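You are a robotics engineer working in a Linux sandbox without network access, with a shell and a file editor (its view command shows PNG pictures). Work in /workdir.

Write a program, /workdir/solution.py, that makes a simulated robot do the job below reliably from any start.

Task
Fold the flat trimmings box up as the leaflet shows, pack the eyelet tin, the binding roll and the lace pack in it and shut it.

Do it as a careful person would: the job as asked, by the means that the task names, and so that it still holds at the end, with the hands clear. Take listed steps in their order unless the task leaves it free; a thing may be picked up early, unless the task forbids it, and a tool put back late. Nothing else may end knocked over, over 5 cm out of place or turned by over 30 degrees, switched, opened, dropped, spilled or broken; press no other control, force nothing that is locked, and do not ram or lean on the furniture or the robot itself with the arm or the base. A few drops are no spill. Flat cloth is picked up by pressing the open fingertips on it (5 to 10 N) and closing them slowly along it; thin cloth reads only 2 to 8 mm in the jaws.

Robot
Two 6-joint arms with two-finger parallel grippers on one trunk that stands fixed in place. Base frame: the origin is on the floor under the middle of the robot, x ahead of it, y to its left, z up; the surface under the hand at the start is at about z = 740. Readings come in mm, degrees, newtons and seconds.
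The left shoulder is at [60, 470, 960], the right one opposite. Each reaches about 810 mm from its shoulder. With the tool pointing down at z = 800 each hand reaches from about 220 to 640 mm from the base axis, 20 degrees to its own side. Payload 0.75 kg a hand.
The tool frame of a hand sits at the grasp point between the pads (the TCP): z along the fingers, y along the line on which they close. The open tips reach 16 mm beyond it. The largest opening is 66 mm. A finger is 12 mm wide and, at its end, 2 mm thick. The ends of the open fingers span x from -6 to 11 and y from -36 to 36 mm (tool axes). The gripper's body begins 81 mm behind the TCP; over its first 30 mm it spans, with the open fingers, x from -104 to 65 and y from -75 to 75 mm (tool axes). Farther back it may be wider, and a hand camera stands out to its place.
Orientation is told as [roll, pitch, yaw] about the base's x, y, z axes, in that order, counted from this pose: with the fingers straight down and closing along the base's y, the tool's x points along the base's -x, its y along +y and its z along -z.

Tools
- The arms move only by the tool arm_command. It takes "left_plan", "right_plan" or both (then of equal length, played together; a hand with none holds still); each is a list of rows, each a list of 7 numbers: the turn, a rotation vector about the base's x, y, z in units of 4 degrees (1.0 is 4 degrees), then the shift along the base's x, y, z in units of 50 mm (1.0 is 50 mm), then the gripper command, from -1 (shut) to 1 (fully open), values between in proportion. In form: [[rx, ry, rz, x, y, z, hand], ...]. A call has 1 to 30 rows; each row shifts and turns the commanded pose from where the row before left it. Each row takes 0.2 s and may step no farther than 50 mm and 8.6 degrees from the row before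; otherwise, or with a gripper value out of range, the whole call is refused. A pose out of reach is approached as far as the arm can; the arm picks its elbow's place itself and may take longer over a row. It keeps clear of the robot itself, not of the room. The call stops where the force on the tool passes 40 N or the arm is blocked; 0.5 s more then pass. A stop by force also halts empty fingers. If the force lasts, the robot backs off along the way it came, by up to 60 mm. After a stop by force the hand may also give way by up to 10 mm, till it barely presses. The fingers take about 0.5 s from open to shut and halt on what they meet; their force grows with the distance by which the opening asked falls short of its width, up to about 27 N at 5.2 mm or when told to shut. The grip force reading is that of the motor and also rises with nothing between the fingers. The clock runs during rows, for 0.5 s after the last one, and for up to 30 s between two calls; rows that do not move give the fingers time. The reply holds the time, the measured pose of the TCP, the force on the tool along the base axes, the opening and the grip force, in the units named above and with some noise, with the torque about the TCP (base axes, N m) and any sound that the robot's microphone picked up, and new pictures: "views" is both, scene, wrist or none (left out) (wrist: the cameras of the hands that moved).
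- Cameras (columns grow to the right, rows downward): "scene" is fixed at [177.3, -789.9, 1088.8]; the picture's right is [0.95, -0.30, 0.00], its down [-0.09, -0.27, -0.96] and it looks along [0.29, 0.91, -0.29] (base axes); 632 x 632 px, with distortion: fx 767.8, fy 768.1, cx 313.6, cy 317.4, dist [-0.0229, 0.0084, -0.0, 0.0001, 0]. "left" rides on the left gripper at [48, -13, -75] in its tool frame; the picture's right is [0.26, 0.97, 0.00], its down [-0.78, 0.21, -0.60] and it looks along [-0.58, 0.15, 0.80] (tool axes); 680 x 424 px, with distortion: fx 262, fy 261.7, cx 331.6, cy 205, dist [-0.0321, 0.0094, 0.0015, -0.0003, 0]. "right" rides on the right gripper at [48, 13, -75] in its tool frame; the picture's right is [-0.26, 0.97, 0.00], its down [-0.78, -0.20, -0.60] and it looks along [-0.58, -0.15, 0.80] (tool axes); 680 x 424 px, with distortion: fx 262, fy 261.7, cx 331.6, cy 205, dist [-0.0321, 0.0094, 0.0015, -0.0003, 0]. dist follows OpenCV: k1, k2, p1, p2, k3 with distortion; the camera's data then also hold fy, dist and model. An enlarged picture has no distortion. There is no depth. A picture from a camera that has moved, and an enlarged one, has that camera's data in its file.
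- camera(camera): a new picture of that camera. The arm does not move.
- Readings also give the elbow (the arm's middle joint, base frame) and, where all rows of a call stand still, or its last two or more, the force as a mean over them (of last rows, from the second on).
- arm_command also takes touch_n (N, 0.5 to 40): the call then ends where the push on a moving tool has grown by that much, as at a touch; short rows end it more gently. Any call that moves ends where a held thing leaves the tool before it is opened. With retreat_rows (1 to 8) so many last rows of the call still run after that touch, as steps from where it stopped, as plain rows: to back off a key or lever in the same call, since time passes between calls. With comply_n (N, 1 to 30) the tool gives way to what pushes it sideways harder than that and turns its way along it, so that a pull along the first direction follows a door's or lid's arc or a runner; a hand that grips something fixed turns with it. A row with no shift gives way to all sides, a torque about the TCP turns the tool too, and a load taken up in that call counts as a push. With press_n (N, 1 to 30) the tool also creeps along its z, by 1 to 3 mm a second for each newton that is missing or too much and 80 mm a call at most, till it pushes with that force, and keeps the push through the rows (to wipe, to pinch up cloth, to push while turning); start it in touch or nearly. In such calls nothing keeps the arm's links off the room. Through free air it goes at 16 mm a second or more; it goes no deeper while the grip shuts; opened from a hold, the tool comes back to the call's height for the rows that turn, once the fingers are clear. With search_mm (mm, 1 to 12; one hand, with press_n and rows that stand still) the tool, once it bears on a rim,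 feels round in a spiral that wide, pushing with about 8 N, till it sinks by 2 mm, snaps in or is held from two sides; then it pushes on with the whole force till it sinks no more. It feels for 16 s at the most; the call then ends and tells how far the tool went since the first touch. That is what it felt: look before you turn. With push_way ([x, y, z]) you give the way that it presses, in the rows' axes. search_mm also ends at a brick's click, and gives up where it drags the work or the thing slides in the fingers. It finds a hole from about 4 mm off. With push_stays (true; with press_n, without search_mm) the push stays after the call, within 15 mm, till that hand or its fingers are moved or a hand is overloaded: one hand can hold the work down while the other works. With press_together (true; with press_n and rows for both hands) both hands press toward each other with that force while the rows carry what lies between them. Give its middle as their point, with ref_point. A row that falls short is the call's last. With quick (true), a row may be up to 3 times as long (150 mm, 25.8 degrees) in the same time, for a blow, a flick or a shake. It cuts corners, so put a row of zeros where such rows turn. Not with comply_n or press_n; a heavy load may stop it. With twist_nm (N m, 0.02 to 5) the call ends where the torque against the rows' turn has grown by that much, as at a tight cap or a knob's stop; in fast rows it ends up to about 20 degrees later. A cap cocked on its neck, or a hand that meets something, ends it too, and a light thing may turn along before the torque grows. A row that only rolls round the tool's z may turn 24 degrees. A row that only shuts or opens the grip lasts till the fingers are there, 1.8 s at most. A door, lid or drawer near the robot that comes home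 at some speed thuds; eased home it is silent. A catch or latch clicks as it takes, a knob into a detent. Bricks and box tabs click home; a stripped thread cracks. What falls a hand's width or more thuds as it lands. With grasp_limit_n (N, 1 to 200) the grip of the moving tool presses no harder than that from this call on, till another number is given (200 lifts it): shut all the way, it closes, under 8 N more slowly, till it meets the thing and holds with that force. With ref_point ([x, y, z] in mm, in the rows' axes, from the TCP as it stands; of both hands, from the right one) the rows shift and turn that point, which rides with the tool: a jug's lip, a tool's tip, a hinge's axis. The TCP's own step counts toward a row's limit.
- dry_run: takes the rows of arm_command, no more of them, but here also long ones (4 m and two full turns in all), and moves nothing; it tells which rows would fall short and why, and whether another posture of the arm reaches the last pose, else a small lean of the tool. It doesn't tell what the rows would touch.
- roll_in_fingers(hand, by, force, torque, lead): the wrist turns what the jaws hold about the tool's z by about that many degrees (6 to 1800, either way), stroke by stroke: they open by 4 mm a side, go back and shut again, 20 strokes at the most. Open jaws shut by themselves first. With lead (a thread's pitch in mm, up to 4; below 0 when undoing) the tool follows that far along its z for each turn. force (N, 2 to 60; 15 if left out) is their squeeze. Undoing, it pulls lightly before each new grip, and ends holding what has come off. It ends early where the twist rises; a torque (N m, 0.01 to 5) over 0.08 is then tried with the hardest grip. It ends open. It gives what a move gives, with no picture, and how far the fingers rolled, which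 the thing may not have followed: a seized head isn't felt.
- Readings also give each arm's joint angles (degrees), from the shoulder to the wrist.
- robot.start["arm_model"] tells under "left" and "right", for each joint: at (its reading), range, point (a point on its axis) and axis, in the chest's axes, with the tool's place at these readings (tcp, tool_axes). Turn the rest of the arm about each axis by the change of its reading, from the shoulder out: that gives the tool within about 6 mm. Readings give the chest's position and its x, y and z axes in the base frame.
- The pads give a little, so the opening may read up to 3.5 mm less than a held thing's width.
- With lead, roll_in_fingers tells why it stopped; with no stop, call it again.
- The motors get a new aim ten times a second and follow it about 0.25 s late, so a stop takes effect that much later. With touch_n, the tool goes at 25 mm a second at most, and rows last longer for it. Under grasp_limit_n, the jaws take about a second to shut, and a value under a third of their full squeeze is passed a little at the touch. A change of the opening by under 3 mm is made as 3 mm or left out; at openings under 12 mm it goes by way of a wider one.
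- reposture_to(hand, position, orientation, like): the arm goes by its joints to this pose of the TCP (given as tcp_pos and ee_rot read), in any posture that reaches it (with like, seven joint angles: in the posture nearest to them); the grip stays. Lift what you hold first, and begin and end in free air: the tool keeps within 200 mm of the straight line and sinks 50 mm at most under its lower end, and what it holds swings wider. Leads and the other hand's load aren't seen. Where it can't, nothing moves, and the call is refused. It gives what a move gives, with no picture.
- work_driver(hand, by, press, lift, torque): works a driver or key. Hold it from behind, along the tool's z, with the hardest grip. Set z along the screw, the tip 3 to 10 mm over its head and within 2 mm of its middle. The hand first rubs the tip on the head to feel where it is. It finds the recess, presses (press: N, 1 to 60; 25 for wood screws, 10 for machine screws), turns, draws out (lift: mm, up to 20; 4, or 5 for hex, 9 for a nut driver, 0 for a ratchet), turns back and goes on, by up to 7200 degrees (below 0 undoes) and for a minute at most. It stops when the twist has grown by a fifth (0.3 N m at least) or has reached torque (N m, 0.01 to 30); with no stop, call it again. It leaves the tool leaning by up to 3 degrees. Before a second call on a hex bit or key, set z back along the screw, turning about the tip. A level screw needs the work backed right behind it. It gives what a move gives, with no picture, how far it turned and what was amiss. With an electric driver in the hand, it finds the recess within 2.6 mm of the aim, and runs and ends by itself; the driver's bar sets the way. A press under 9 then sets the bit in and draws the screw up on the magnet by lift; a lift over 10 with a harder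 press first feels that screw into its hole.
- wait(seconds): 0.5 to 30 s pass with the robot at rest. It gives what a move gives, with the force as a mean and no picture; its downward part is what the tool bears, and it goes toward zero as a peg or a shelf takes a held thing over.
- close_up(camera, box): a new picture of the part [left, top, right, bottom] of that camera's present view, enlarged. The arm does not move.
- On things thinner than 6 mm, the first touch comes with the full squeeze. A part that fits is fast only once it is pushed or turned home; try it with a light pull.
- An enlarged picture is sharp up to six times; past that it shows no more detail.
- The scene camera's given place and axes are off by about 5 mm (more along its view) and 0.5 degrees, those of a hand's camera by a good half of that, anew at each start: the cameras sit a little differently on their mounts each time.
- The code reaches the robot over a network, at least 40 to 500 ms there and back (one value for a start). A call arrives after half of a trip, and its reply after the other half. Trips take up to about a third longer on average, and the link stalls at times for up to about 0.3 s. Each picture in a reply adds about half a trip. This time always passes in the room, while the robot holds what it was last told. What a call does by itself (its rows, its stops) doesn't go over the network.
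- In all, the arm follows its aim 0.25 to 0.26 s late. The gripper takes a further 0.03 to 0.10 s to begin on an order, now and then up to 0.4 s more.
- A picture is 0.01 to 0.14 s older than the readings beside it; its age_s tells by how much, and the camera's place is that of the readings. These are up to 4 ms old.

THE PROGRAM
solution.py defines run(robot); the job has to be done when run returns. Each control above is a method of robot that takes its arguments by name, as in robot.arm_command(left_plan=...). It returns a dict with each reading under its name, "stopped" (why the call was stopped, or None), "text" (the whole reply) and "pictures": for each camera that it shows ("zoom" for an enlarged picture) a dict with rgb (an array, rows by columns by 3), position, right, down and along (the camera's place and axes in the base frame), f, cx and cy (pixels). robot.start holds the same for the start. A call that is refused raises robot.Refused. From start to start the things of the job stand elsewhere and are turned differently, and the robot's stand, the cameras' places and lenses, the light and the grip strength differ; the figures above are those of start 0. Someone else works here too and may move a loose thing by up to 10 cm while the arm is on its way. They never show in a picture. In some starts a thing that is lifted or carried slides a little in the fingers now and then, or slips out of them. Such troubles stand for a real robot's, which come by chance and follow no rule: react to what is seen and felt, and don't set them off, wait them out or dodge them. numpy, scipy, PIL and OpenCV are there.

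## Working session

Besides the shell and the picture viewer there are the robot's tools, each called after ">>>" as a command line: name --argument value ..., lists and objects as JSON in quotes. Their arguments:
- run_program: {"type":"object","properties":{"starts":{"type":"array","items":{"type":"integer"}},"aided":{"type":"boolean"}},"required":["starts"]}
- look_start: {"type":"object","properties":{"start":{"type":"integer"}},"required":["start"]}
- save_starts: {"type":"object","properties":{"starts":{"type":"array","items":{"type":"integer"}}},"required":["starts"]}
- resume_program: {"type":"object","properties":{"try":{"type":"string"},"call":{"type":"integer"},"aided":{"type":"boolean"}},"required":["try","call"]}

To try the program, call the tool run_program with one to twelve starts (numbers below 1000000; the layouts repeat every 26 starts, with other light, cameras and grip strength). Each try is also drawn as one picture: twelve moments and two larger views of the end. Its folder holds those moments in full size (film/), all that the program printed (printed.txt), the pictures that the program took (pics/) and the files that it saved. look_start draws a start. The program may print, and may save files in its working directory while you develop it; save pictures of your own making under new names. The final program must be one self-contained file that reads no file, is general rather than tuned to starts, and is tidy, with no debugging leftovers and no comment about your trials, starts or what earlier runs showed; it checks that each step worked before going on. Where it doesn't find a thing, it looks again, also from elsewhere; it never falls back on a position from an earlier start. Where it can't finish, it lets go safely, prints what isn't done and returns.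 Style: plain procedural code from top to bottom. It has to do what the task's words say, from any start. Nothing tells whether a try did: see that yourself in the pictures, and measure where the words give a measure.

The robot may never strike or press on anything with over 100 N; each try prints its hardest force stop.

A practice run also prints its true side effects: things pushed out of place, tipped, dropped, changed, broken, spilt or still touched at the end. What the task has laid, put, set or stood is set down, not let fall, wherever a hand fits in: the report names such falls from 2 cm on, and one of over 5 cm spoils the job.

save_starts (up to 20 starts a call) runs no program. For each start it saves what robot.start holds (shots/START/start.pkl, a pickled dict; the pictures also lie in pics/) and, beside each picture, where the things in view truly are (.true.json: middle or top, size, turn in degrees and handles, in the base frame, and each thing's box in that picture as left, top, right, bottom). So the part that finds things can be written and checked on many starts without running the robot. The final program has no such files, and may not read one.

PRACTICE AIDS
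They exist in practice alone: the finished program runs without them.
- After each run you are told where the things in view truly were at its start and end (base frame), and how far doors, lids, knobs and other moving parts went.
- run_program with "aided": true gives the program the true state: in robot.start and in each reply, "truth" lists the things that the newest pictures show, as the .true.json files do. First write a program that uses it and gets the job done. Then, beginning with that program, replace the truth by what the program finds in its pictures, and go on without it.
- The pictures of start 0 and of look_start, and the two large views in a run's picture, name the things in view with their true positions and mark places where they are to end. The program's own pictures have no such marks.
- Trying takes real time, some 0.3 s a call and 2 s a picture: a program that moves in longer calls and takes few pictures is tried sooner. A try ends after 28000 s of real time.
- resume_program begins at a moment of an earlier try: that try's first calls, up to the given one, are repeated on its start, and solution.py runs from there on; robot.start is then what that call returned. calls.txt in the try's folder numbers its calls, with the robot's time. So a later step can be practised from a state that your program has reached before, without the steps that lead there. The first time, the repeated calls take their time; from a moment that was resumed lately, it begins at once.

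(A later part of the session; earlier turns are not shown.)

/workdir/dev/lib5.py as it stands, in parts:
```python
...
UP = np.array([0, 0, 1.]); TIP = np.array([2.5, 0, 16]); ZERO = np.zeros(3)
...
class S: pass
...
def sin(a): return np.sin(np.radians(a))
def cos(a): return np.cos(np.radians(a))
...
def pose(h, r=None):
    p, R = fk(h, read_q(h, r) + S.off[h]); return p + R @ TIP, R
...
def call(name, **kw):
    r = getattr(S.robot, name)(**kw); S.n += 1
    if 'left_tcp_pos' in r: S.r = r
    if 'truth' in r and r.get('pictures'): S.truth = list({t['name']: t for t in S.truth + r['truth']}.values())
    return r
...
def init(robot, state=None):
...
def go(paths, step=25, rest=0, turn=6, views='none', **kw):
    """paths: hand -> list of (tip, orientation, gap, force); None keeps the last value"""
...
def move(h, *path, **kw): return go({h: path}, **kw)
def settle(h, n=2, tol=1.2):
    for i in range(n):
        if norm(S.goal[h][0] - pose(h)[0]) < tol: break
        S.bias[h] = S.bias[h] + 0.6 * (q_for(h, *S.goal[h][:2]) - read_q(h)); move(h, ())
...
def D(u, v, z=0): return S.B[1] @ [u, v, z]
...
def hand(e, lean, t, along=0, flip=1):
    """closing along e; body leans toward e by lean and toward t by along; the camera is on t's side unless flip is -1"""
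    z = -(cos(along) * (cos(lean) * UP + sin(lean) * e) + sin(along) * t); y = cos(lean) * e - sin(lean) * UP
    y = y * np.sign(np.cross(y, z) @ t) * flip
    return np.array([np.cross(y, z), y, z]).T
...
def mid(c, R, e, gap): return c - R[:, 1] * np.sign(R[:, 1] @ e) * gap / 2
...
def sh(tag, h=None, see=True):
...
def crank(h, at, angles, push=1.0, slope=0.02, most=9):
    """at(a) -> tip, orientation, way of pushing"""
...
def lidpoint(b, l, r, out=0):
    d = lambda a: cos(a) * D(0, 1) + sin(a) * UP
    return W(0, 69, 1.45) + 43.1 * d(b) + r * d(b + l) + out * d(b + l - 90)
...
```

```bash
cd /workdir/dev; sed -n 1,520p lib5.py
```

```text
import pickle, time
import numpy as np
import cv2
from scipy.spatial.transform import Rotation as Rot
np.set_printoptions(precision=1, suppress=True, linewidth=250)
R0 = np.diag([-1.0, 1.0, -1.0]); RT = np.array([[0, 0, 1.], [0, 1, 0], [-1, 0, 0]])
SIDE = {'left': 1, 'right': -1}; OTHER = {'left': 'right', 'right': 'left'}
UP = np.array([0, 0, 1.]); TIP = np.array([2.5, 0, 16]); ZERO = np.zeros(3)
KP = np.radians([55, 250, 250, 40, 90, 40.])
QLO = np.array([-170, -100, 0, -175, 8, -174.]); QHI = np.array([170, 69, 175, 175, 125, 174.])
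class S: pass
norm = np.linalg.norm
def sin(a): return np.sin(np.radians(a))
def cos(a): return np.cos(np.radians(a))
def unit(v): return np.asarray(v, float) / norm(v)
def azim(d): return np.degrees(np.arctan2(d[1], d[0]))
def rv(R): return np.degrees(cv2.Rodrigues(R)[0][:, 0])
def rm(v): return cv2.Rodrigues(np.radians(np.array(v, float)))[0]
def rx(a): return rm([a, 0, 0])
def ry(a): return rm([0, a, 0])
def rz(a): return rm([0, 0, a])
def shoulder(h): return np.array([60, 470 * SIDE[h], 960.])
def fk(h, q):
    A = rz(q[0]); F = A @ ry(q[1] + q[2] - 90); R = F @ rx(q[3]) @ ry(q[4]) @ rx(q[5]) @ RT
    return shoulder(h) + A @ ry(q[1]) @ [59.55, 0, 300] + 300 * F[:, 0] + 199.7 * R[:, 2], R
def ik(h, p, R):
    w = p - 199.7 * R[:, 2] - shoulder(h)
    a = azim(w); d = norm(w); L = np.hypot(59.55, 300)
    el = np.degrees(np.arcsin(w[2] / d)); d = min(d, 605)
    al = np.degrees(np.arccos((L * L + d * d - 9e4) / (2 * L * d))); be = np.degrees(np.arccos((9e4 + d * d - L * L) / (600 * d)))
    q2 = 90 - el - al - 11.227; q3 = be - el + 90 - q2
    M = (rz(a) @ ry(be - el)).T @ R @ RT.T
    return np.array([a, q2, q3, np.degrees(np.arctan2(M[1, 0], -M[2, 0])), np.degrees(np.arccos(np.clip(M[0, 0], -1, 1))), np.degrees(np.arctan2(M[0, 1], M[0, 2]))])
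def read_q(h, r=None):
    r = r or S.r
    return ik(h, np.array(r[h + '_tcp_pos']), Rot.from_euler('xyz', r[h + '_ee_rot'], degrees=True).as_matrix() @ R0)
def pose(h, r=None):
    p, R = fk(h, read_q(h, r) + S.off[h]); return p + R @ TIP, R
def q_for(h, p, R): return ik(h, np.array(p, float) - R @ TIP, R) - S.off[h]
def margin(h, p, R):
    q = q_for(h, p, R)
    if norm(fk(h, q + S.off[h])[0] + R @ TIP - p) > 0.5: return -99
    return min((q - QLO).min(), (QHI - q).min())
def arm(h, q):
    A = rz(q[0]); F = A @ ry(q[1] + q[2] - 90); G = F @ rx(q[3]); p, R = fk(h, q)
    sh = shoulder(h); el = sh + A @ ry(q[1]) @ [59.55, 0, 300]; wr = el + 300 * F[:, 0]
    ax = np.array([A[:, 2], A[:, 1], A[:, 1], F[:, 0], G[:, 1], R[:, 2]]); o = np.array([sh, sh, el, wr, wr, wr])
    lever = lambda c: np.cross(ax, c - o) / 1000
    g = -9.81 * (0.8 * lever(sh + A @ ry(q[1]) @ [20, 0, 210])[:, 2] * [0, 1, 0, 0, 0, 0] + 0.6 * lever(el + 170 * F[:, 0])[:, 2] * [0, 1, 1, 0, 0, 0] + lever(wr + 80 * R[:, 2] - 10 * R[:, 0])[:, 2])
    return lever(p + R @ TIP), g * [0, 0.125, 0.125, 0.6, 0.45, 1.0], np.array([0.1, 0.15 + 0.083 * abs(g[1]), 0.43, 0.17, 0.2, 0.15])
def stiffness(h):
    J = arm(h, read_q(h))[0]; return np.linalg.inv(J.T @ np.diag(1 / np.degrees(KP)) @ J) / 1000
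def call(name, **kw):
    r = getattr(S.robot, name)(**kw); S.n += 1
    if 'left_tcp_pos' in r: S.r = r
    if 'truth' in r and r.get('pictures'): S.truth = list({t['name']: t for t in S.truth + r['truth']}.values())
    return r
def save(): pickle.dump({k: v for k, v in vars(S).items() if k[0] != '_' and k not in ('robot', 'r')}, open('state%d.pkl' % S.n, 'wb'))
def init(robot, state=None):
    S.robot = robot; S.r = robot.start; S.n = 0; S.truth = S.r.get('truth')
    if state:
        for k, v in pickle.load(open(state, 'rb')).items(): setattr(S, k, v)
        return
    S.qc = {}; S.goal = {}; S.bias = {h: np.zeros(6) for h in SIDE}; S.gap = {h: 66 for h in SIDE}; truebox()
    for h in SIDE:
        p = np.round(S.r[h + '_tcp_pos']); call('reposture_to', hand=h, position=list(p), orientation=[0, 0, 0])
        S.qc[h] = ik(h, p, R0); S.goal[h] = [*pose(h), ZERO]
def go(paths, step=25, rest=0, turn=6, views='none', **kw):
    """paths: hand -> list of (tip, orientation, gap, force); None keeps the last value"""
    m = len(next(iter(paths.values()))); rows = {h: [] for h in paths}
    qm = {h: read_q(h) for h in paths}; sg = {}
    for h in paths:
        J, sag, play = arm(h, qm[h])
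        sg[h] = np.clip((S.qc[h] - S.bias[h] + sag - qm[h] - J @ S.goal[h][2] / KP) / play, -1, 1)
    for i in range(m):
        seg = {}
        for h, path in paths.items():
            p, R, g, F = (tuple(path[i]) + (None,) * 4)[:4]; p0, Ra, F0 = S.goal[h]
            seg[h] = (p0, Ra, F0, p0 if p is None else np.array(p, float), Ra if R is None else R, S.gap[h] if g is None else g, F0 if F is None else np.array(F, float))
        n = max(1, *[int(np.ceil(max(norm(p - p0) / step, norm(rv(R @ Ra.T)) / turn, norm(F - F0) / 6))) for p0, Ra, F0, p, R, g, F in seg.values()])
        for k in range(1, n + 1):
            C = {}
            for h, (p0, Ra, F0, p, R, g, F) in seg.items():
                pk, Rk = p0 + (p - p0) * k / n, rm(rv(R @ Ra.T) * k / n) @ Ra
                q = q_for(h, pk, Rk); J, sag, play = arm(h, q)
                f = F0 + (F - F0) * k / n
                if f[2] < -3.5: sg[h] = np.clip((q - q_for(h, p0 + (p - p0) * (k - 1) / n, rm(rv(R @ Ra.T) * (k - 1) / n) @ Ra)) / 0.12, -1, 1)
                else: sg[h] = np.clip(sg[h] + (q - qm[h]) / 0.12, -1, 1)
                qm[h] = q
                C[h] = c = q - sag + play * sg[h] + J @ f / KP + S.bias[h]
                if (c < QLO).any() or (c > QHI).any() or margin(h, pk, Rk) < -50: raise RuntimeError('limit %s %s %s' % (h, c, pk))
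            P = {h: (fk(h, S.qc[h]), fk(h, C[h])) for h in C}
            d = {h: np.r_[rv(b[1] @ a[1].T) / 4, (b[0] - a[0]) / 50] for h, (a, b) in P.items()}
            parts = max(int(max(norm(x[:3]) / 2.1, norm(x[3:]) / 0.98)) + 1 for x in d.values())
            for h in C: rows[h] += [list(d[h] / parts) + [seg[h][5] / 33 - 1]] * parts; S.qc[h] = C[h]
        for h, (p0, Ra, F0, p, R, g, F) in seg.items(): S.goal[h] = [p, R, F]; S.gap[h] = g
    for h in rows: rows[h] += [[0] * 6 + [S.gap[h] / 33 - 1]] * rest
    N = len(rows[h])
    for i in range(0, N, 30):
        call('arm_command', views=views if i + 30 >= N else 'none', **{h + '_plan': [[float(x) for x in q] for q in v[i:i + 30]] for h, v in rows.items()}, **kw)
        for k in S.r:
            if 'reach' in k or 'short' in k or 'clear' in k: log('REACH', k, S.r[k]); S.lost |= set(paths)
        for l in S.r['text'].split('\n'):
            if 'sound' in l or 'click' in l: log('SOUND', l)
        if S.r['stopped']:
            log('STOP', S.r['stopped']); S.lost |= set(SIDE)
            for h in SIDE: S.qc[h] = read_q(h) - arm(h, read_q(h))[1]; S.goal[h] = [*pose(h), ZERO]; S.bias[h] = np.zeros(6)
            break
    save()
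    return S.r
def move(h, *path, **kw): return go({h: path}, **kw)
def settle(h, n=2, tol=1.2):
    for i in range(n):
        if norm(S.goal[h][0] - pose(h)[0]) < tol: break
        S.bias[h] = S.bias[h] + 0.6 * (q_for(h, *S.goal[h][:2]) - read_q(h)); move(h, ())
def W(u, v, z=0): return S.B[1] @ [u, v, z] + [S.B[0][0], S.B[0][1], 740]
def Lc(p): return S.B[1].T @ (p - [S.B[0][0], S.B[0][1], 740])
def D(u, v, z=0): return S.B[1] @ [u, v, z]
def toward(h, p, tilt=None, daz=0, roll=0):
    d = p - shoulder(h)
    return rz(azim(d) + daz) @ ry(-np.clip((norm(d[:2]) - 430) / 6.5, 0, 45) if tilt is None else -tilt) @ rz(roll) @ R0
def hand(e, lean, t, along=0, flip=1):
    """closing along e; body leans toward e by lean and toward t by along; the camera is on t's side unless flip is -1"""
    z = -(cos(along) * (cos(lean) * UP + sin(lean) * e) + sin(along) * t); y = cos(lean) * e - sin(lean) * UP
    y = y * np.sign(np.cross(y, z) @ t) * flip
    return np.array([np.cross(y, z), y, z]).T
def home(h): return np.array([380, 330 * SIDE[h], 930.])
def travel(h, p, R, g=None, z=870):
    p0, Ra, _ = S.goal[h]; o = OTHER[h]; other = balls(o, *S.goal[o][:2], S.gap[o]); S.bias[h] = np.zeros(6)
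    def fit(p, R):
        p = np.r_[p[:2], max(p[2], z)]
        for i in range(30):
            if margin(h, p, R) > 2: break
            p = p + unit((shoulder(h) - p) * [1, 1, 0]) * 6
        return p
    a, b = fit(p0, Ra), fit(p, R); move(h, (a, Ra, None, ZERO), step=20) if h in S.lost else None
    if h in S.lost:
        S.lost.discard(h); c, Rc = fk(h, q_for(h, a + 10 * UP, Ra)); c = np.round(c); S.qc[h] = ik(h, c, Rc)
        call('reposture_to', hand=h, position=list(c), orientation=list(Rot.from_matrix(Rc @ R0).as_euler('xyz', degrees=True)), like=list(np.insert(S.qc[h], 2, 0)))
    qa, qb = q_for(h, a, Ra), q_for(h, b, R); qh = q_for(h, home(h), R0); best = None
    for back in (0, 0.1, 0.2, 0.4, 0.7, 1):
        Q = [qa] + [q + back * (qh - q) * [1, 1, 1, 0, 0, 0] for q in (qa, qb)] + [qb]; path = [(a, Ra, None, ZERO)]
        for q0, q1 in zip(Q, Q[1:]):
            n = int(abs(q1 - q0).max() / 10 + 0.99)
            for k in range(1, n + 1):
                t, Rk = fk(h, q0 + (q1 - q0) * k / n + S.off[h]); path.append((t + Rk @ TIP, Rk, g))
        room = [apart(balls(h, *x[:2], max(S.gap[h], g or 0)), other) for x in path]
        score = min(min(room) - min(20, room[0] - 2, room[-1] - 2), min(x[0][2] for x in path) - z + 12)
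        if best is None or score > best[0]: best = score, path, min(room)
        if score >= 0: break
    score, path, room = best
    if min(room, apart(balls(h, p, R, S.gap[h] if g is None else g), other)) < 0: raise RuntimeError('hands would meet %s' % room)
    move(h, *path, (p, R, g), step=35, turn=8)
def park(h):
    p = np.array([380, 330 * SIDE[h], 930.]); travel(h, p, toward(h, p), z=870)
def hold(h, u, v, tilt=None, daz=0, roll=0, F=18, z=2.9):
    p = W(u, v, z); R = toward(h, p, tilt, daz, roll); p = p + UP * (6 * abs(R[2, 0]) + 2 * abs(R[2, 1]))
    travel(h, p + UP * 25, R, 0); move(h, (p, R), (None, None, None, -F * UP), step=6)
def unhold(*hs, up=25):
    go({h: [(pose(h)[0], None, None, ZERO), (pose(h)[0] + UP * up,)] for h in hs}, step=8)
def drag(C, yaw, pts, F=13):
    for h in pts: hold(h, *pts[h], F=F)
    c0, y0 = np.r_[S.B[0], 0], azim(S.B[1][:, 0]); c1 = np.r_[C, 0]; p0 = {h: pose(h)[0] for h in pts}
    def at(h, t): return c0 + (c1 - c0) * t + rz((yaw - y0) * t) @ (p0[h] - c0)
    n = int(max(norm(at(h, 1) - p0[h]) for h in pts) / 12) + 1; push = {h: 3 * unit(at(h, 0.1) - p0[h]) for h in pts}
    for k in range(1, n + 6):
        aim = {h: at(h, min(k / n, 1)) for h in pts}
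        go({h: [(aim[h], toward(h, aim[h]), 0, push[h] - F * UP)] for h in pts}, step=6)
        e = {h: (aim[h] - pose(h)[0]) * [1, 1, 0] for h in pts}; line = unit((aim['left'] - aim['right']) * [1, 1, 0]); s = (e['left'] - e['right']) @ line / 2
        if k >= n and max(norm(e[h] - SIDE[h] * s * line) for h in pts) < 3: break
        for h in pts:
            f = (push[h] + 0.6 * stiffness(h) @ (e[h] - SIDE[h] * s * line)) * [1, 1, 0]; push[h] = f * min(1, 8 / norm(f))
    unhold(*pts)
def finger(h, e):
    """inner corner of the fingertip on e's side"""
    p, R = pose(h); return p + R[:, 1] * np.sign(R[:, 1] @ e) * S.r[h + '_finger_gap'] / 2
def mid(c, R, e, gap): return c - R[:, 1] * np.sign(R[:, 1] @ e) * gap / 2
# ---- development only
def log(*a): print(*a, file=open('log.txt', 'a'))
def truebox():
    c = [t for t in S.truth if t['name'] == 'flat trimmings box']
    if c:
        y = c[0]['yaw']; S.m = 1 if abs(y) < 90 else -1
        S.B = (np.array(c[0]['centre'][:2]), rz(y) @ np.diag([S.m, 1, 1]))
def angle(name): return ([t['now'] for t in S.truth if t['name'][19:] == name] + [0])[0]
def look(): call('camera', camera='scene'); truebox(); save()
def wait(s): call('wait', seconds=s); save()
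def sh(tag, h=None, see=True):
    if see: call('camera', camera='scene'); save()
    B0 = S.B; truebox(); T = {t['name'][19:]: t for t in S.truth}
    ang = ' '.join('%s=%.0f' % (''.join(w[0] for w in k.split()), t['now']) for k, t in T.items() if 'now' in t and abs(t['now']) > 1.4)
    box = np.ravel([t['centre'] + [t['yaw'], t['tilt']] for t in S.truth if t['name'] == 'flat trimmings box']).astype(int)
    if h:
        P, R = pose(h); g = S.r[h + '_finger_gap']
        log(S.n, tag, h[0], Lc(P + R[:, 1] * g / 2), Lc(P - R[:, 1] * g / 2) if g > 1 else '', 'err', Lc(P) - Lc(S.goal[h][0]), 'g', g, S.r[h + '_gripper_force'], ang, box)
    else: log(S.n, tag, ang, box)
    S.B = B0
def balls(h, p, R, gap):
    q = q_for(h, p, R); t = p - R @ TIP; L = []
    for s in (1, -1):
        L += [(2.5, s * (gap / 2 + 2), 12, 5), (0, s * (gap / 2 + 7), -10, 11), (-4, s * (gap / 2 + 12), -35, 17), (-6, s * (gap / 2 + 15), -62, 20), (0, s * 28, -95, 24), (0, s * 56, -95, 22)]
    L += [(0, 0, -95, 24), (-80, 0, -112, 31), (-40, 0, -128, 18), (50, -13 * SIDE[h], -80, 18), (0, 0, -135, 34), (0, 0, -170, 32), (0, 0, -200, 30)]
    L = np.array(L, float); L[:, :3] = L[:, :3] @ R.T + t
    el = shoulder(h) + rz(q[0]) @ ry(q[1]) @ [59.55, 0, 300]; wr = t - 199.7 * R[:, 2]
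    return np.r_[L, [np.r_[wr + (el - wr) * k, 28] for k in (.15, .3, .5, .7)]]
def apart(A, B): return (norm(A[:, None, :3] - B[:, :3], axis=2) - A[:, None, 3] - B[:, 3]).min()
def clear(): return round(apart(*[balls(h, *pose(h), S.r[h + '_finger_gap']) for h in SIDE]))
S.off = {'left': np.array([-0.8, 1.0, -1.5, 2.1, 1.6, 0.5]), 'right': np.array([-0.2, -0.4, 0.8, 1.0, -1.1, 2.8])}
def squeeze(h, O, e, t, w, along=0, flip=1, top=-24, N=20, limit=8, a=13, see=False):
    gap = min(w + a + 7, 65)
    def about(c, lean, g, shut=None):
        R = hand(e, lean, t, along, flip); return mid(c, R, -e, g), R, shut
    c = O - a * e + (2.9 + 6 * sin(along)) * UP; high = c + (gap * sin(7) - 2.9) * UP
    travel(h, *about(high + 22 * UP, 7, gap, gap), z=830); move(h, about(high + 5 * UP, 7, gap), step=5); settle(h)
    move(h, about(high, 7, gap), (None, None, None, -10 * UP), (), (), step=3); table = finger(h, e)[2]
    move(h, about(c, 2.6, gap), about(c, -2, gap), (None, None, None, -N * UP), (), turn=2.5); c = finger(h, -e)
    level = -2 + np.degrees((finger(h, e)[2] - table) / gap); log('level', level, table, c[2])
    move(h, about(c, level, gap), (), turn=2.5); sh('pressed', h, False)
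    move(h, *[about(c + e * max(0, d - 7) * 0.6, level + 0.04 * d, gap - min(d, 7 + (d - 7) * 0.6), gap - d) for d in (3.5, 7, 10.5, 14)], (), ()); sh('closed', h, False)
    move(h, (None, None, 0), (), (), grasp_limit_n=limit)
    g = S.r[h + '_finger_gap']; c = finger(h, -e); sh('shut', h, False); a = g - w
    for l in np.linspace(0, top, 7)[1:]: move(h, about(c, l, a * cos(l) + np.sqrt(w * w - (a * sin(l)) ** 2)), turn=3); sh('leaned', h, see)
    g = S.r[h + '_finger_gap']; c = finger(h, -e)
    move(h, about(c, top, g + 8, g + 8), (None, None, None, ZERO), about(c + 15 * UP, top, g + 8), grasp_limit_n=200)
    return g
def pinch_fold(h, O, e, t, w, along=0, flip=1, top=-8, N=20, a=1, limit=9, far=-44, strokes=3):
    gap = w + a + 8
    def about(c, lean, g, shut=None):
        R = hand(e, lean, t, along, flip); return mid(c, R, -e, g), R, shut
    c = O - a * e + (2.9 + 6 * sin(along)) * UP; high = c + (gap * sin(8) - 2.9) * UP
    travel(h, *about(high + 22 * UP, 8, gap, gap), z=830); move(h, about(high + 5 * UP, 8, gap), step=5); settle(h)
    move(h, about(high, 8, gap), (None, None, None, -10 * UP), (), (), step=3); table = finger(h, e)[2]
    move(h, about(c, 3.2, gap), about(c, -2, gap), (None, None, None, -N * UP), (), turn=2.5); c = finger(h, -e)
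    level = -2 + np.degrees((finger(h, e)[2] - table) / gap); log('level', level, table, c[2])
    for stroke in range(strokes):
        move(h, about(c, level, gap), (), turn=5); g = gap
        while g > 3:
            g = max(g - 6, 3); move(h, about(c, level, g, g), (), grasp_limit_n=15)
            if S.r[h + '_finger_gap'] > g + 2: break
        g = S.r[h + '_finger_gap']
        move(h, about(c, level, g, 0), (), (), grasp_limit_n=limit); g = S.r[h + '_finger_gap']
        move(h, *[about(c, l, g - 2 * l / far) for l in np.linspace(0, far, 4)[1:]], (), turn=3); sh('leaned', h)
        move(h, about(c, far, gap, gap), (), grasp_limit_n=200); level = -1
    move(h, about(c, -10, gap), (None, None, None, ZERO), about(c + 55 * UP, 0, gap), step=12); sh('rest')
def crank(h, at, angles, push=1.0, slope=0.02, most=9):
    """at(a) -> tip, orientation, way of pushing"""
    last = angles[0]
    for a in angles:
        p, R, n = at(a); push += slope * (a - last); last = a
        for again in range(3):
            move(h, (p, R, None, push * n), step=5); lag = (p - pose(h)[0]) @ n
            push = np.clip(push + 0.7 * lag / (n @ np.linalg.inv(stiffness(h)) @ n), 0, most)
            if S.verbose: sh((a, round(push, 1)), h)
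            if lag < 7: break
        else: log('stalled', a); break
    return push
def sweeper(O, e, R, gap, along, radii):
    def at(a):
        r = np.interp(a, *radii); n = cos(a) * UP - sin(a) * e
        return mid(O + r * (cos(a) * e + sin(a) * UP) + 1.45 * (UP - n) + 6 * sin(along) * abs(n[2]) * UP, R, e, gap), R, n
    return at
def glide(h, p, R=None, step=6, gain=0.6):
    p0 = S.goal[h][0]; n = int(norm(p - p0) / step + 0.99)
    for k in range(1, n + 1):
        S.bias[h] = S.bias[h] + gain * (q_for(h, *S.goal[h][:2]) - read_q(h)); move(h, (p0 + (p - p0) * k / n, R), step=3)
        if S.verbose: sh('glide', h, False)
S.verbose = 0; S.lost = set()
def scoop(h, O, e, R, w, gap, along):
    def c(r, z): return mid(O + r * e + (z + 6 * sin(along)) * UP, R, e, gap)
    travel(h, c(w + 25, 12), R, gap, z=790); move(h, (c(w + 19, 5), R), step=3); glide(h, c(w + 7, 3)); glide(h, c(w - 5, 3))
def room(h, p, R, gap=0):
    if margin(h, p, R) < -50: return -50
    q = q_for(h, p, R); mine = balls(h, p, R, gap); o = OTHER[h]; body = mine[12:]
    return min(65 - q[1], q[4] - 17, 120 - q[4], 168 - abs(q[5]), 168 - abs(q[3]), (apart(mine, balls(o, *S.goal[o][:2], S.gap[o])) - 8) / 2, (body[:, 2] - body[:, 3]).min() - 760)
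def choose(h, poses, options, enough=4):
    scores = [min(room(h, *x) for x in poses(*o)) for o in options]
    k = int(np.argmax(np.minimum(scores, enough))); log('choose', options[k], round(scores[k], 1)); return options[k]
def fold_side(h, s, spot, top=146):
    e = D(s, 0); t = D(0, s); v = -48 if s < 0 else 25
    if abs(angle(sname(s, 'side'))) < 8:
        O = W(91.5 * s, v)
        along, flip = choose(h, lambda a, f: [(O + 15 * e + 12 * UP, hand(e, l, t, a, f), 60) for l in (3, -28)], [(a, 1) for a in (10, 15, 20, 25, 30)])
        log(squeeze(h, O, e, t, 43.2, along, flip, -30)); look()
    O = W(91.5 * s, v * 0.7); travel(h, O + 70 * e + 60 * UP, hand(e, 20, t, 0 if s < 0 else 35), 30, z=800)
    hold(OTHER[h], *spot, F=20)
    rad = ([0, 30, 60, 130], [37, 36, 30, 27])
    lean, along, flip = choose(h, lambda l, a, f: [(mid(O + 68 * e + 8 * UP, hand(e, l, t, a, f), e, 30), hand(e, l, t, a, f), 30)] + [sweeper(O, e, hand(e, l, t, a, f), 30, a, rad)(x)[:2] + (30,) for x in (10, 90, top)], [(l, a, f) for l in (25, 20) for a in (0, 10, -10, 20, 25, 30, 35, 40) for f in (1, -1)])
    R = hand(e, lean, t, along, flip); scoop(h, O, e, R, 43.2, 30, abs(along))
    at = sweeper(O, e, R, 30, abs(along), rad)
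    f = crank(h, at, [8, 18, 30, 45, 60, 75, 90, 105, 118, 130, 140, top - 4, top, top]); wait(5); sh(('top', round(f, 1)), h)
    move(h, *[at(a)[:2] + (None, ZERO) for a in (130, 110, 90, 75)], (at(75)[0] + 35 * UP,), step=8); look(); sh('rest', None, False)
def sname(s, what): return ('left ' if s * S.m < 0 else 'right ') + what
def grab(h, s, v, F=0, leans=(0, 10, 20, 25, 30, 35, 40)):
    p = W(91.5 * s, v, 20); e = D(s, 0); t = D(0, SIDE[h] * S.m)
    along, flip = choose(h, lambda a, f: [(p, hand(e, 0, t, a, f), 26)], [(a, f) for a in leans for f in (-1, 1)], 6)
    R = hand(e, 0, t, along, flip)
    travel(h, p + 45 * UP + e, R, 26, z=830); settle(h); move(h, (p, R), step=8); move(h, (None, None, 0), (), (), (None, None, None, -F * UP))
def let_go(h): move(h, (pose(h)[0], None, None, ZERO), (None, None, 26), (), (pose(h)[0] + 50 * UP,), step=12)
def fold_ear(h, s, end, top=138):
    out = D(0, end); inw = D(-s, 0); r = 38 if end > 0 else 44
    name = sname(s, 'front ear' if end < 0 else 'back ear')
    def at(a, R):
        n = cos(a) * inw - sin(a) * out; over = max(0, 0.15 + 0.25 * abs(R[:, 1] @ n) - R[:, 2] @ n)
        return W(91.5 * s, 65.7 * end, 15) + r * (cos(a) * out + sin(a) * inw) - (1.5 + 6 * abs(R[:, 0] @ n) + 2 * abs(R[:, 1] @ n) + 22 * over) * n, R, n
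    along, lean, flip = choose(h, lambda a, l, f: [at(x, hand(out, l, -inw, a, f))[:2] for x in (-20, 45, 90, top)], [(a, l, f) for a in (20, 14, -20, -25, -30, -35) for l in (15, 5, 25, 35) for f in (1, -1)], 2)
    R = hand(out, lean, -inw, along, flip); a0 = min(angle(name), 0) - 14
    travel(h, at(a0, R)[0] - 40 * R[:, 2], R, 0, z=830); move(h, at(a0, R)[:2], step=8)
    f = crank(h, lambda a: at(a, R), [*range(0, top - 5, 12), top, top], 0.3, 0.003, 4); wait(4); sh(('top', round(f, 1)), h)
    move(h, *[at(a, R)[:2] + (None, ZERO) for a in (115, 95, 70)], (at(70, R)[0] - 45 * R[:, 2],), step=8); sh('rest', h)
def carry(h, C, yaw):
    p0, Ra = pose(h); c0, y0 = np.r_[S.B[0], 0], azim(S.B[1][:, 1]) - 90; c1 = np.r_[C, 0]; Ra = S.goal[h][1]; p0[2] = S.goal[h][0][2]
    n = int(max(norm(c1 - c0) / 15, abs(yaw - y0) / 5)) + 1
    move(h, *[(c0 + (c1 - c0) * t + rz((yaw - y0) * t) @ (p0 - c0), rz((yaw - y0) * t) @ Ra, 0, ZERO) for t in np.linspace(0, 1, n + 1)], step=10, turn=3); settle(h)
def follow(h, path, axes, most=6, gain=0.7):
    F = ZERO; A = np.array(axes)
    for p, R, g, push, tag in path:
        move(h, (p, R, g, F + push), step=5, turn=4)
        if S.r['stopped']: return False
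        F = F + gain * A.T @ np.linalg.solve(A @ np.linalg.inv(stiffness(h)) @ A.T, A @ (p - pose(h)[0])); F = F * min(1, most / norm(F))
        if S.verbose: sh((tag, (S.B[1].T @ F).round(1), (S.B[1].T @ S.r[h + '_wrist_force']).round(1)), h)
    return True
def fold_panel(h, O, e, t, w, top, spot, name):
    if abs(angle(name)) < 8:
        best = None
        for k in SIDE:
            m = max((min(min(room(k, O + 15 * e + 12 * UP, hand(e, l, t, a, f), 56) for l in (7, -34)), 8) - a / 20, a, f) for a in (0, 10, 20, 30) for f in (1, -1)); 
            for tt in (t, -t):
                m = max((min(min(room(k, O + 15 * e + 12 * UP, hand(e, l, tt, a, f), 56) for l in (7, -34)), 8) - a / 20, a, f) for a in (0, 10, 20, 30) for f in (1, -1))
                if best is None or m[0] > best[0][0]: best = m, k, tt
        (m, along, flip), k, tt = best; log('squeeze by', k, m, along, flip)
        log(squeeze(k, O, e, tt, w, along, flip, -36, N=26, limit=12, a=7)); park(k); look(); sh('squeezed')
    o = OTHER[h]; rad = ([0, 30, 60, 130], [w - 6, w - 7, w - 10, w - 10]); best = None; keep = S.goal[o]
    for roll in (0, 90 * SIDE[o]):
        p = W(*spot, 3); S.goal[o] = [p, toward(o, p, roll=roll), ZERO]; S.gap[o], g0 = 0, S.gap[o]
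        for tt in (t, -t):
          for a in (0, 10, 20, 25, 30, 35):
            for f in (1, -1):
                R = hand(e, 22, tt, a, f)
                m = min([8, room(h, mid(O + (w + 25) * e + 8 * UP, R, e, 30), R, 30)] + [room(h, *sweeper(O, e, R, 30, a, rad)(x)[:2], 30) for x in (90, top)]) - a / 30
                if best is None or m > best[0]: best = m, roll, R, a, f
        S.gap[o] = g0
    S.goal[o] = keep; m, roll, R, along, f = best; log('crank', m, roll, along, f)
    travel(h, O + 70 * e + 60 * UP, R, 30, z=830); hold(o, *spot, F=20, roll=roll)
    scoop(h, O, e, R, w, 30, along); at = sweeper(O, e, R, 30, along, rad)
    f = crank(h, at, [8, 18, 30, 45, 60, 75, 90, *range(105, top - 4, 12), top - 4, top, top]); wait(3); sh(('top', round(f, 1)), h)
    move(h, *[at(a)[:2] + (None, ZERO) for a in range(top - 20, int(0.62 * top) - 28, -12)], step=8); move(h, (S.goal[h][0] + 40 * UP,)); park(h); unhold(o); park(o); look(); sh('rest', None, False)
def grab_front(h):
    p = W(0, -65.7, 25); e = D(0, -1); t = D(-1, 0)
    along, flip = choose(h, lambda a, f: [(p, hand(e, 0, t, a, f), 30)], [(a, f) for a in (20, 25, 30, 15, 10) for f in (1, -1)], 6)
    R = hand(e, 0, t, along, flip); travel(h, p + 45 * UP, R, 32, z=830); settle(h); move(h, (p, R), step=8); move(h, (None, None, 0), (), (), grasp_limit_n=200)
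def release(h): move(h, (pose(h)[0], None, None, ZERO), (None, None, 32), (), (pose(h)[0] + 50 * UP,), step=12)
def press_front(F=20):
    h = 'right'; p = W(0, -65, 46 + 2.5); R = hand(D(0, -1), 40, D(-1, 0), 20, 1)
    travel(h, p + 15 * UP, R, 0, z=820); settle(h); move(h, (p,), (None, None, None, -F * UP), step=5)
def lidpoint(b, l, r, out=0):
    d = lambda a: cos(a) * D(0, 1) + sin(a) * UP
    return W(0, 69, 1.45) + 43.1 * d(b) + r * d(b + l) + out * d(b + l - 90)
def raise_back():
    h='left'; e=D(0,1); d=lambda a: cos(a)*e+sin(a)*UP
    hold('right',0,-30,roll=-90,F=18)
    def at(b,lean,s,a,f): return lidpoint(b,min(b,8),128.1)+14*d(90-lean),hand(e,lean,D(s,0),a,f)
    o=choose(h,lambda *o:[at(b,12-b*0.5,*o) for b in (0,20,40,58)],[(s,a,f) for a in (0,10,20) for s in (1,-1) for f in (1,-1)],6)
    p,R=at(0,12,*o); travel(h,p-45*R[:,2],R,34,z=830); move(h,(p,R),step=8); move(h,(None,None,0),(),()); sh('pinched',h)
    move(h,*[at(b,12-b*0.5,*o)+(None,1.5*d(b)) for b in (5,10,20,30,40,50,58)],step=12); sh('lifted',h)
    move(h,*[at(b,12-b*0.5,*o)+(None,ZERO) for b in (40,27)],step=12); move(h,(None,None,40),(),(S.goal[h][0]-45*S.goal[h][1][:,2],),step=12); sh('let',h)
    b0=angle('back wall'); l0=angle('lid')
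    def at(b,s,a,f):
        l=min(l0+(b-b0)*0.5,10); return lidpoint(b,l,128.1,1.5)-np.interp(b,[b0,60,90],[26,18,10])*d(max(67,b+l)),hand(e,45,D(s,0),a,f)
    o=choose(h,lambda *o:[at(b,*o) for b in (b0,45,65,90)],[(s,a,f) for a in (0,10,20,25) for s in (1,-1) for f in (1,-1)],6)
    p,R=at(b0,*o); travel(h,p+30*e,R,0,z=830); move(h,(p,R),step=8); sh('behind',h)
    for b in (45,60,75,85,92):
        move(h,at(b,*o),step=10); sh(b,h)
    move(h,*[at(b,*o) for b in (80,65,50)],(at(50,*o)[0]+30*e,),step=12); sh('rest',h); park(h); unhold('right'); park('right'); look()
def shut():
    h='left'; e=D(0,1); d=lambda a: cos(a)*e+sin(a)*UP
    press_front(); b0=angle('back wall'); l0=angle('lid')
    key=np.array([(b0,l0,105),(70,6,100),(85,10,70),(90,18,48),(90,35,45),(90,52,45),(89,68,45)],float)
    def at(k,s,a,f,gap=65):
        b,l,r=[np.interp(k,range(len(key)),x) for x in key.T]; R=hand(e,45,D(s,0),a,f)
        B=lidpoint(b,l,128.1,1.5)-(128.1-r)*d(max(67,b+l))+2*d(b+l-90)*np.clip((135-b-l)/45,0,1)+6*sin(a)*max(-cos(b+l),0)*UP
        return mid(B,R,-e,gap),R,gap
    o=choose(h,lambda *o:[at(k,*o) for k in (0,1,3,6)],[(s,a,f) for a in (0,10,20,25) for s in (1,-1) for f in (1,-1)],6)
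    p,R,g=at(0,*o); travel(h,p+30*e,R,g,z=830); move(h,(p,R),step=8); sh('behind',h)
    for k in range(1,7):
        move(h,at(k-0.5,*o),at(k,*o),step=8); settle(h,1); sh(k,h)
```

```bash
cd /workdir/dev; cat e43.py; echo ------; cat e46.py; echo -----; cat e47.py; echo ----; cat e48.py e49.py e50.py; cat lg.sh; ls /workdir/runs/079_start15 | head -20; cat /workdir/runs/079_start15/log.txt
```

```text
def again(h,s,spot,top,along,flip):
    e = D(s, 0); t = D(0, s); O = W(91.5 * s, -34 if s<0 else 17)
    hold(OTHER[h], *spot, F=20, roll=90*SIDE[OTHER[h]]); R = hand(e, 25, t, along, flip)
    at = sweeper(O, e, R, 30, along, ([0, 30, 60, 130,160], [37, 36, 32, 31,31]))
    travel(h, at(60)[0]+35*UP, R, 30, z=830); move(h, at(60)[:2], step=8)
    f=crank(h, at, [75, 90, 105, 118, 130, 138])
    for F in np.arange(f+2,22,2):
        p,R,n=at(top); move(h,(p,R,None,F*n),()); d=finger(h,e)-O-(1.45+6*sin(along))*UP
        a=np.degrees(np.arctan2(d[2],d@e)+1.45/np.hypot(d[2],d@e)); sh((F,a),h)
        if a>top: break
    wait(4)
    move(h, *[at(a)[:2] + (None, ZERO) for a in (140, 110, 90, 75)], (at(75)[0] + 35 * UP,), step=8); look(); sh('rest', None, False)
def run(robot):
    init(robot,'/workdir/runs/058_start15/state152.pkl'); truebox(); park('left')
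    again('left',1,(-10,-45),156,30,1); park('left')
    fold_ear('left',-1,1,148); look(); fold_ear('left',1,1,148); park('left'); unhold('right'); park('right'); look()
    for s in (1,-1):
        grab('left',s,38,6,(25,20,30,15,10,0)); sh('grabbed','left'); truebox()
        fold_ear('right',s,-1,148); park('right'); let_go('left'); look()
    park('left'); look(); sh('ears')
    log(squeeze('right',W(0,-112.1),D(0,-1),D(-1,0),47.9,20,1,-42,a=9)); look(); sh('sq')
------
def run(robot):
    init(robot,'/workdir/runs/070_start15/state344.pkl'); truebox()
    h='right'; e=D(0,-1); t=D(-1,0)
    log(squeeze('right',W(14,-112.1),e,t,47.9,20,1,-40,a=9)); look(); sh('sq')
    c0=angle('wall top')
    travel(h,W(0,-180,45),hand(e,40,t,10),0,z=800); hold('left',0,35,roll=90,F=20); S.verbose=1
    key=np.array([(-6,c0,0,7,45,0,0),(0,c0,0,7,45,0,0),(0,45,4,15,45,0,0),(15,62,6,13,42,0,0),(45,65,6,12,40,10,0),(65,70,8,12,38,30,0),(72,98,10,12,35,48,1),(88,88,10,12,35,46,1),(89,92,35,11,25,44,1),(89,92,52,8,10,42,1),(89,92,62,3,0,42,1)],float)
    def at(k,along=25,flip=1):
        f,c,i,s,lean,gap,F=[np.interp(k,range(len(key)),x) for x in key.T]
        d=lambda a: cos(a)*e+sin(a)*UP
        f0=max(f,0); n=-d(f0+c+i+90)
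        B=W(0,-69,1.45)+43.1*d(f0)+6.7*d(f0+c)+41.2*d(f0+c+i)-s*d(max(f0+c+i,112-lean))+1.8*n+2*e*np.clip((200-f0-c-i)/60,0,1)-min(f,0)*1.5*e+6*sin(along)*max(n[2],0)*UP
        R=hand(e,lean,t,along,flip)
        return mid(B,R,-e,gap),R,gap,-F*UP,(round(f),round(c),round(i))
    p,R=at(0)[:2]; travel(h,p+15*UP+5*e,R,0,z=790); move(h,(p,R),step=6)
    if follow(h,[at(k) for k in [*np.arange(1,10.1,0.5),10]],[e,UP],6):
        move(h,(W(0,-65.7,9),hand(e,0,t,25,1),42,ZERO)); sh('centred',h)
        move(h,(None,None,0),(),(),views='both'); sh('pinched',h)
        move(h,(None,None,0),(),grasp_limit_n=5); sh('light',h)
        move(h,(None,None,30),(),grasp_limit_n=200); sh('open',h); move(h,(pose(h)[0]+60*UP,),step=10,views='both'); sh('released',h)
-----
def run(robot):
    init(robot,'/workdir/runs/071_start15/state410.pkl'); truebox(); h='right'
    for k in range(4):
        move(h,(None,None,0),(),(),(),(),()); sh('pinched',h)
    log(S.r['text'])
    for k in range(3):
        move(h,(None,None,S.r[h+'_finger_gap']+4),(),(None,None,0),(),(),()); sh('again',h)
    move(h,(None,None,0),(),(),(),grasp_limit_n=4); sh('light',h)
    move(h,(None,None,30),(),grasp_limit_n=200); sh('open',h); move(h,(pose(h)[0]+60*UP,),step=10,views='both'); sh('released',h)
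----
def run(robot):
    init(robot,'/workdir/runs/072_start15/state430.pkl'); truebox(); h='right'
    p=W(0,-65.7,46); R=hand(D(-1,0),20,D(0,1),0,1)
    travel(h,p+15*UP,R,0,z=800); settle(h); move(h,(p,),(None,None,None,-26*UP),(),(),step=5); sh('top',h); unhold(h); sh('rest'); park(h); unhold('left'); park('left'); look()
    grab_front(h); carry(h,(530,-82),30); release(h); park(h); look(); sh('moved')
    fold_panel('right',W(-87,180),D(-1,0),D(0,-1),35.2,163,(30,200),'left lid wing')
def run(robot):
    init(robot,'/workdir/runs/073_start15/state520.pkl'); truebox(); S.verbose=0
    fold_panel('left',W(87,195),D(1,0),D(0,1),35.2,160,(-15,150),'right lid wing')
    fold_panel('left',W(20,240.2),D(0,1),D(-1,0),34.6,115,(0,155),'lid flap')
    grab_front('right'); carry('right',(420,-25),30); release('right'); park('right'); look(); sh('moved')
def run(robot):
    init(robot,'/workdir/runs/074_start15/state528.pkl'); truebox(); S.verbose=0
    h='left'; e=D(1,0); t=D(0,1); along=10; flip=1; w=35.2
    def about(c, lean, g, shut=None):
        R = hand(e, lean, t, along, flip); return mid(c, R, -e, g), R, shut
    move(h, (None, None, 0), (), (), grasp_limit_n=13); sh('shut',h)
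    g = S.r[h + '_finger_gap']; c = finger(h, -e); a = g - w
    for l in np.linspace(0,-36,7)[1:]:
        move(h, about(c, l, a * cos(l) + np.sqrt(w * w - (a * sin(l)) ** 2)), turn=6.1); sh('leaned',h)
    for i in range(3): wait(2); sh('leaned',h)
cd /workdir; date; cat $(ls -d runs/* | tail -1)/log.txt | sed 's/array//g;s/np.float64//g;s/[lr]fe=[-0-9]* //g;s/[lr]be=[-0-9]* //g;s/[lr]s=[-0-9]* //g;s/fw=[-0-9]* //;s/wt=[-0-9]* //;s/iw=[-0-9]* //' | cut -c1-220
calls.txt
film
film.png
log.txt
pics
printed.txt
solution.py
state636.pkl
state637.pkl
state638.pkl
state639.pkl
state640.pkl
state641.pkl
state642.pkl
state643.pkl
state644.pkl
state645.pkl
state646.pkl
state647.pkl
state648.pkl
choose (1, 10, 1) 9.5
641 pinched l [  1.8 240.   16.4] [  1.8 242.   15.9] err [ 0.8 -3.8  1. ] g 2.1 19.6 rfe=90 rbe=81 rlw=94 rs=90 fw=89 wt=87 iw=92 lf=76 lfe=90 ls=90 lbe=84 llw=96 [421 -28 741  30   0]
643 lifted l [  1.7 140.9 166.6] [  1.7 142.8 167.2] err [ 0.7  0.3 -1.5] g 2.0 19.8 rfe=90 rbe=86 rlw=94 rs=89 fw=89 bw=56 wt=87 iw=92 l=10 lf=42 lfe=90 ls=90 lbe=87 llw=96 [421 -28 741  30   0]
646 let l [  9.4 192.2 150.8] [  9.4 232.3 152. ] err [ 0.5 -0.3 -1.4] g 40.1 0.0 rfe=90 rbe=86 rlw=94 rs=89 fw=89 bw=20 wt=87 iw=92 lf=59 lfe=90 ls=90 lbe=85 llw=96 [421 -28 741  30   0]
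choose (1, 20, -1) 17.9
649 behind l [  1.6 221.2  34.8]  err [ 0.6 -0.2 -1.5] g 0.0 15.2 rfe=90 rbe=86 rlw=94 rs=89 fw=89 bw=20 wt=87 iw=92 lf=59 lfe=90 ls=90 lbe=85 llw=96 [421 -28 741  30   0]
651 45 l [  3.3 167.  114. ]  err [ 2.3 -0.7 -2.6] g 0.0 15.9 rfe=90 rbe=86 rlw=94 rs=89 fw=89 bw=47 wt=87 iw=92 l=7 lf=59 lfe=90 ls=90 lbe=86 llw=96 [421 -28 741  30   0]
653 60 l [  3.8 133.3 138.5]  err [ 2.3  1.1 -3.2] g 0.0 15.7 rfe=90 rbe=87 rlw=94 rs=89 fw=89 bw=59 wt=87 iw=92 l=9 lf=59 lfe=90 ls=90 lbe=88 llw=96 [421 -29 741  30   0]
655 75 l [  4.4  93.9 154.1]  err [ 2.9 -0.3 -2.5] g 0.0 15.3 rfe=90 rbe=88 rlw=94 rs=89 fw=89 bw=75 wt=87 iw=92 l=9 lf=59 lfe=90 ls=90 lbe=89 llw=96 [421 -29 741  30   0]
657 85 l [  5.1  66.2 160.2]  err [ 3.6 -0.5 -0.6] g 0.0 15.4 rfe=90 rbe=89 rlw=94 rs=89 fw=89 bw=86 wt=87 iw=92 l=9 lf=59 lfe=90 ls=90 lbe=89 llw=96 [421 -29 741  30   0]
659 92 l [  4.2  46.5 158.5]  err [ 2.7 -0.5 -1.8] g 0.0 15.2 rfe=90 rbe=90 rlw=94 rs=89 fw=89 bw=91 wt=87 iw=92 l=12 lf=59 lfe=90 ls=90 lbe=90 llw=96 [421 -29 741  30   0]
661 rest l [  2.3 187.5 125.1]  err [ 0.8  0.7 -1.1] g 0.0 15.6 rfe=90 rbe=90 rlw=94 rs=89 fw=89 bw=45 wt=87 iw=92 lf=59 lfe=90 ls=90 lbe=86 llw=96 [421 -29 741  30   0]
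choose (1, 20, -1) 13.8
672 behind l [  1.3 238.7  41.6] [  1.3 192.6  87.4] err [ 1.3  0.4 -1.4] g 65.0 0.1 rfe=90 rbe=90 rlw=94 rs=89 fw=89 bw=40 wt=88 iw=92 lf=59 lfe=90 ls=90 lbe=86 llw=96 [420 -29 742  30   0]
675 1 l [ -0.3 156.5  91.8] [ -0.2 110.5 137.5] err [-0.2 -0.8 -0.5] g 64.9 0.1 rfe=90 rbe=90 rlw=94 rs=89 fw=89 bw=70 wt=88 iw=91 l=4 lf=59 lfe=90 ls=90 lbe=88 llw=96 [420 -29 742  30   1]
678 2 l [  1.3 115.   69. ] [  1.8  69.2 114.9] err [ 1.5 -0.8  0.3] g 64.9 0.1 rfe=90 rbe=90 rlw=94 rs=89 fw=89 bw=87 wt=88 iw=91 l=5 lf=59 lfe=90 ls=90 lbe=89 llw=96 [420 -29 742  30   0]
681 3 l [  0.9 103.7  45.3] [ 1.  58.  91.1] err [ 0.4  0.2 -0.5] g 64.7 0.0 rfe=90 rbe=90 rlw=94 rs=89 fw=90 bw=91 wt=89 iw=91 l=13 lf=59 lfe=90 ls=90 lbe=90 llw=96 [420 -30 744  30   2]
683 4 l [ 1.4 91.1 37.6] [ 1.1 45.5 83.7] err [ 0.7 -0.3 -0.1] g 64.8 0.1 rfe=90 rbe=90 rlw=94 rs=89 fw=89 bw=91 wt=90 iw=91 l=33 lf=59 lfe=90 ls=90 lbe=90 llw=96 [420 -30 743  30   1]
686 5 l [ 0.5 81.9 28.5] [ 0.8 36.  74.1] err [ 0.1  0.6 -0.7] g 64.7 0.1 rfe=90 rbe=90 rlw=94 rs=89 fw=89 bw=91 wt=90 iw=91 l=51 lf=59 lfe=90 ls=90 lbe=90 llw=96 [420 -30 742  30   1]
689 6 l [ 0.9 78.2 21.3] [ 1.2 32.9 66.8] err [ 3.1 -0.5  1.7] g 64.2 0.0 rfe=90 rbe=98 rlw=94 rs=89 fw=89 bw=91 wt=90 iw=91 l=59 lf=56 lfe=90 ls=90 lbe=98 llw=96 [423 -32 741  29   0]
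```

View /workdir/start0/pics/000_scene.png

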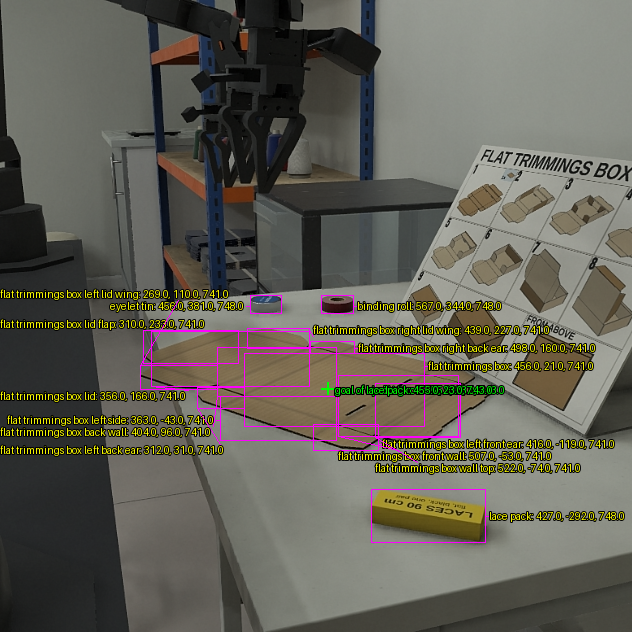

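```bash
cd /workdir/dev; cat >> lib5.py <<'EOF'
SHUT=np.array([(40,0,105),(70,6,100),(85,10,70),(90,18,48),(90,35,45),(90,52,45),(90,68,45),(90,80,45),(90,92,45)],float)
def corner(k,s=1,a=20,f=-1,gap=65):
    e=D(0,1); d=lambda a: cos(a)*e+sin(a)*UP
    b,l,r=[np.interp(k,range(len(SHUT)),x) for x in SHUT.T]; R=hand(e,45,D(s,0),a,f)
    B=lidpoint(b,l,128.1,1.5)-(128.1-r)*d(max(67,b+l))+2*d(b+l-90)*np.clip((135-b-l)/45,0,1)+6*sin(a)*max(-cos(b+l),0)*UP
    return mid(B,R,-e,gap),R,gap
def flap_at(l,f,r,R):
    e=D(0,1); d=lambda a: cos(a)*e+sin(a)*UP
    return lidpoint(90,l,128.1)+r*d(90+l+f)+3.5*d(l+f),R,-d(l+f)
EOF
cat > e52.py <<'EOF'
def run(robot):
    init(robot,'/workdir/runs/079_start15/state686.pkl'); S.verbose=1
    h='right'; p,R=pose(h); R=S.goal[h][1]
    move(h,(p,None,None,ZERO),(p+D(0,-45,30),),step=8); sh('off',h)
    move('left',corner(5.5),corner(6),step=8); settle('left',1); sh(6,'left')
    R=hand(D(0,-1),45,D(-1,0),20,1)
    move(h,(flap_at(68,30,27,R)[0]+D(0,-10,0),R),flap_at(68,40,26,R)[:2],step=8); sh('near',h)
    F=crank(h,lambda a: flap_at(68,a,26,R),[52,64,76,88,98,106],0.5,0.03,6)
    for l,k,r in ((72,6.33,24),(76,6.67,21),(80,7,17)):
        p,R,n=flap_at(l,106,r,R)
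        go({'left':[corner(k)],h:[(p,R,0,F*n)]},step=4); sh(l,h); sh(l,'left',False)
    call('camera',camera='right')
    move(h,(None,None,None,ZERO),(pose(h)[0]+D(0,-40,20),),step=8); sh('away',h)
EOF
cat lib5.py e52.py > ../solution.py
```

```text
(no output)
```

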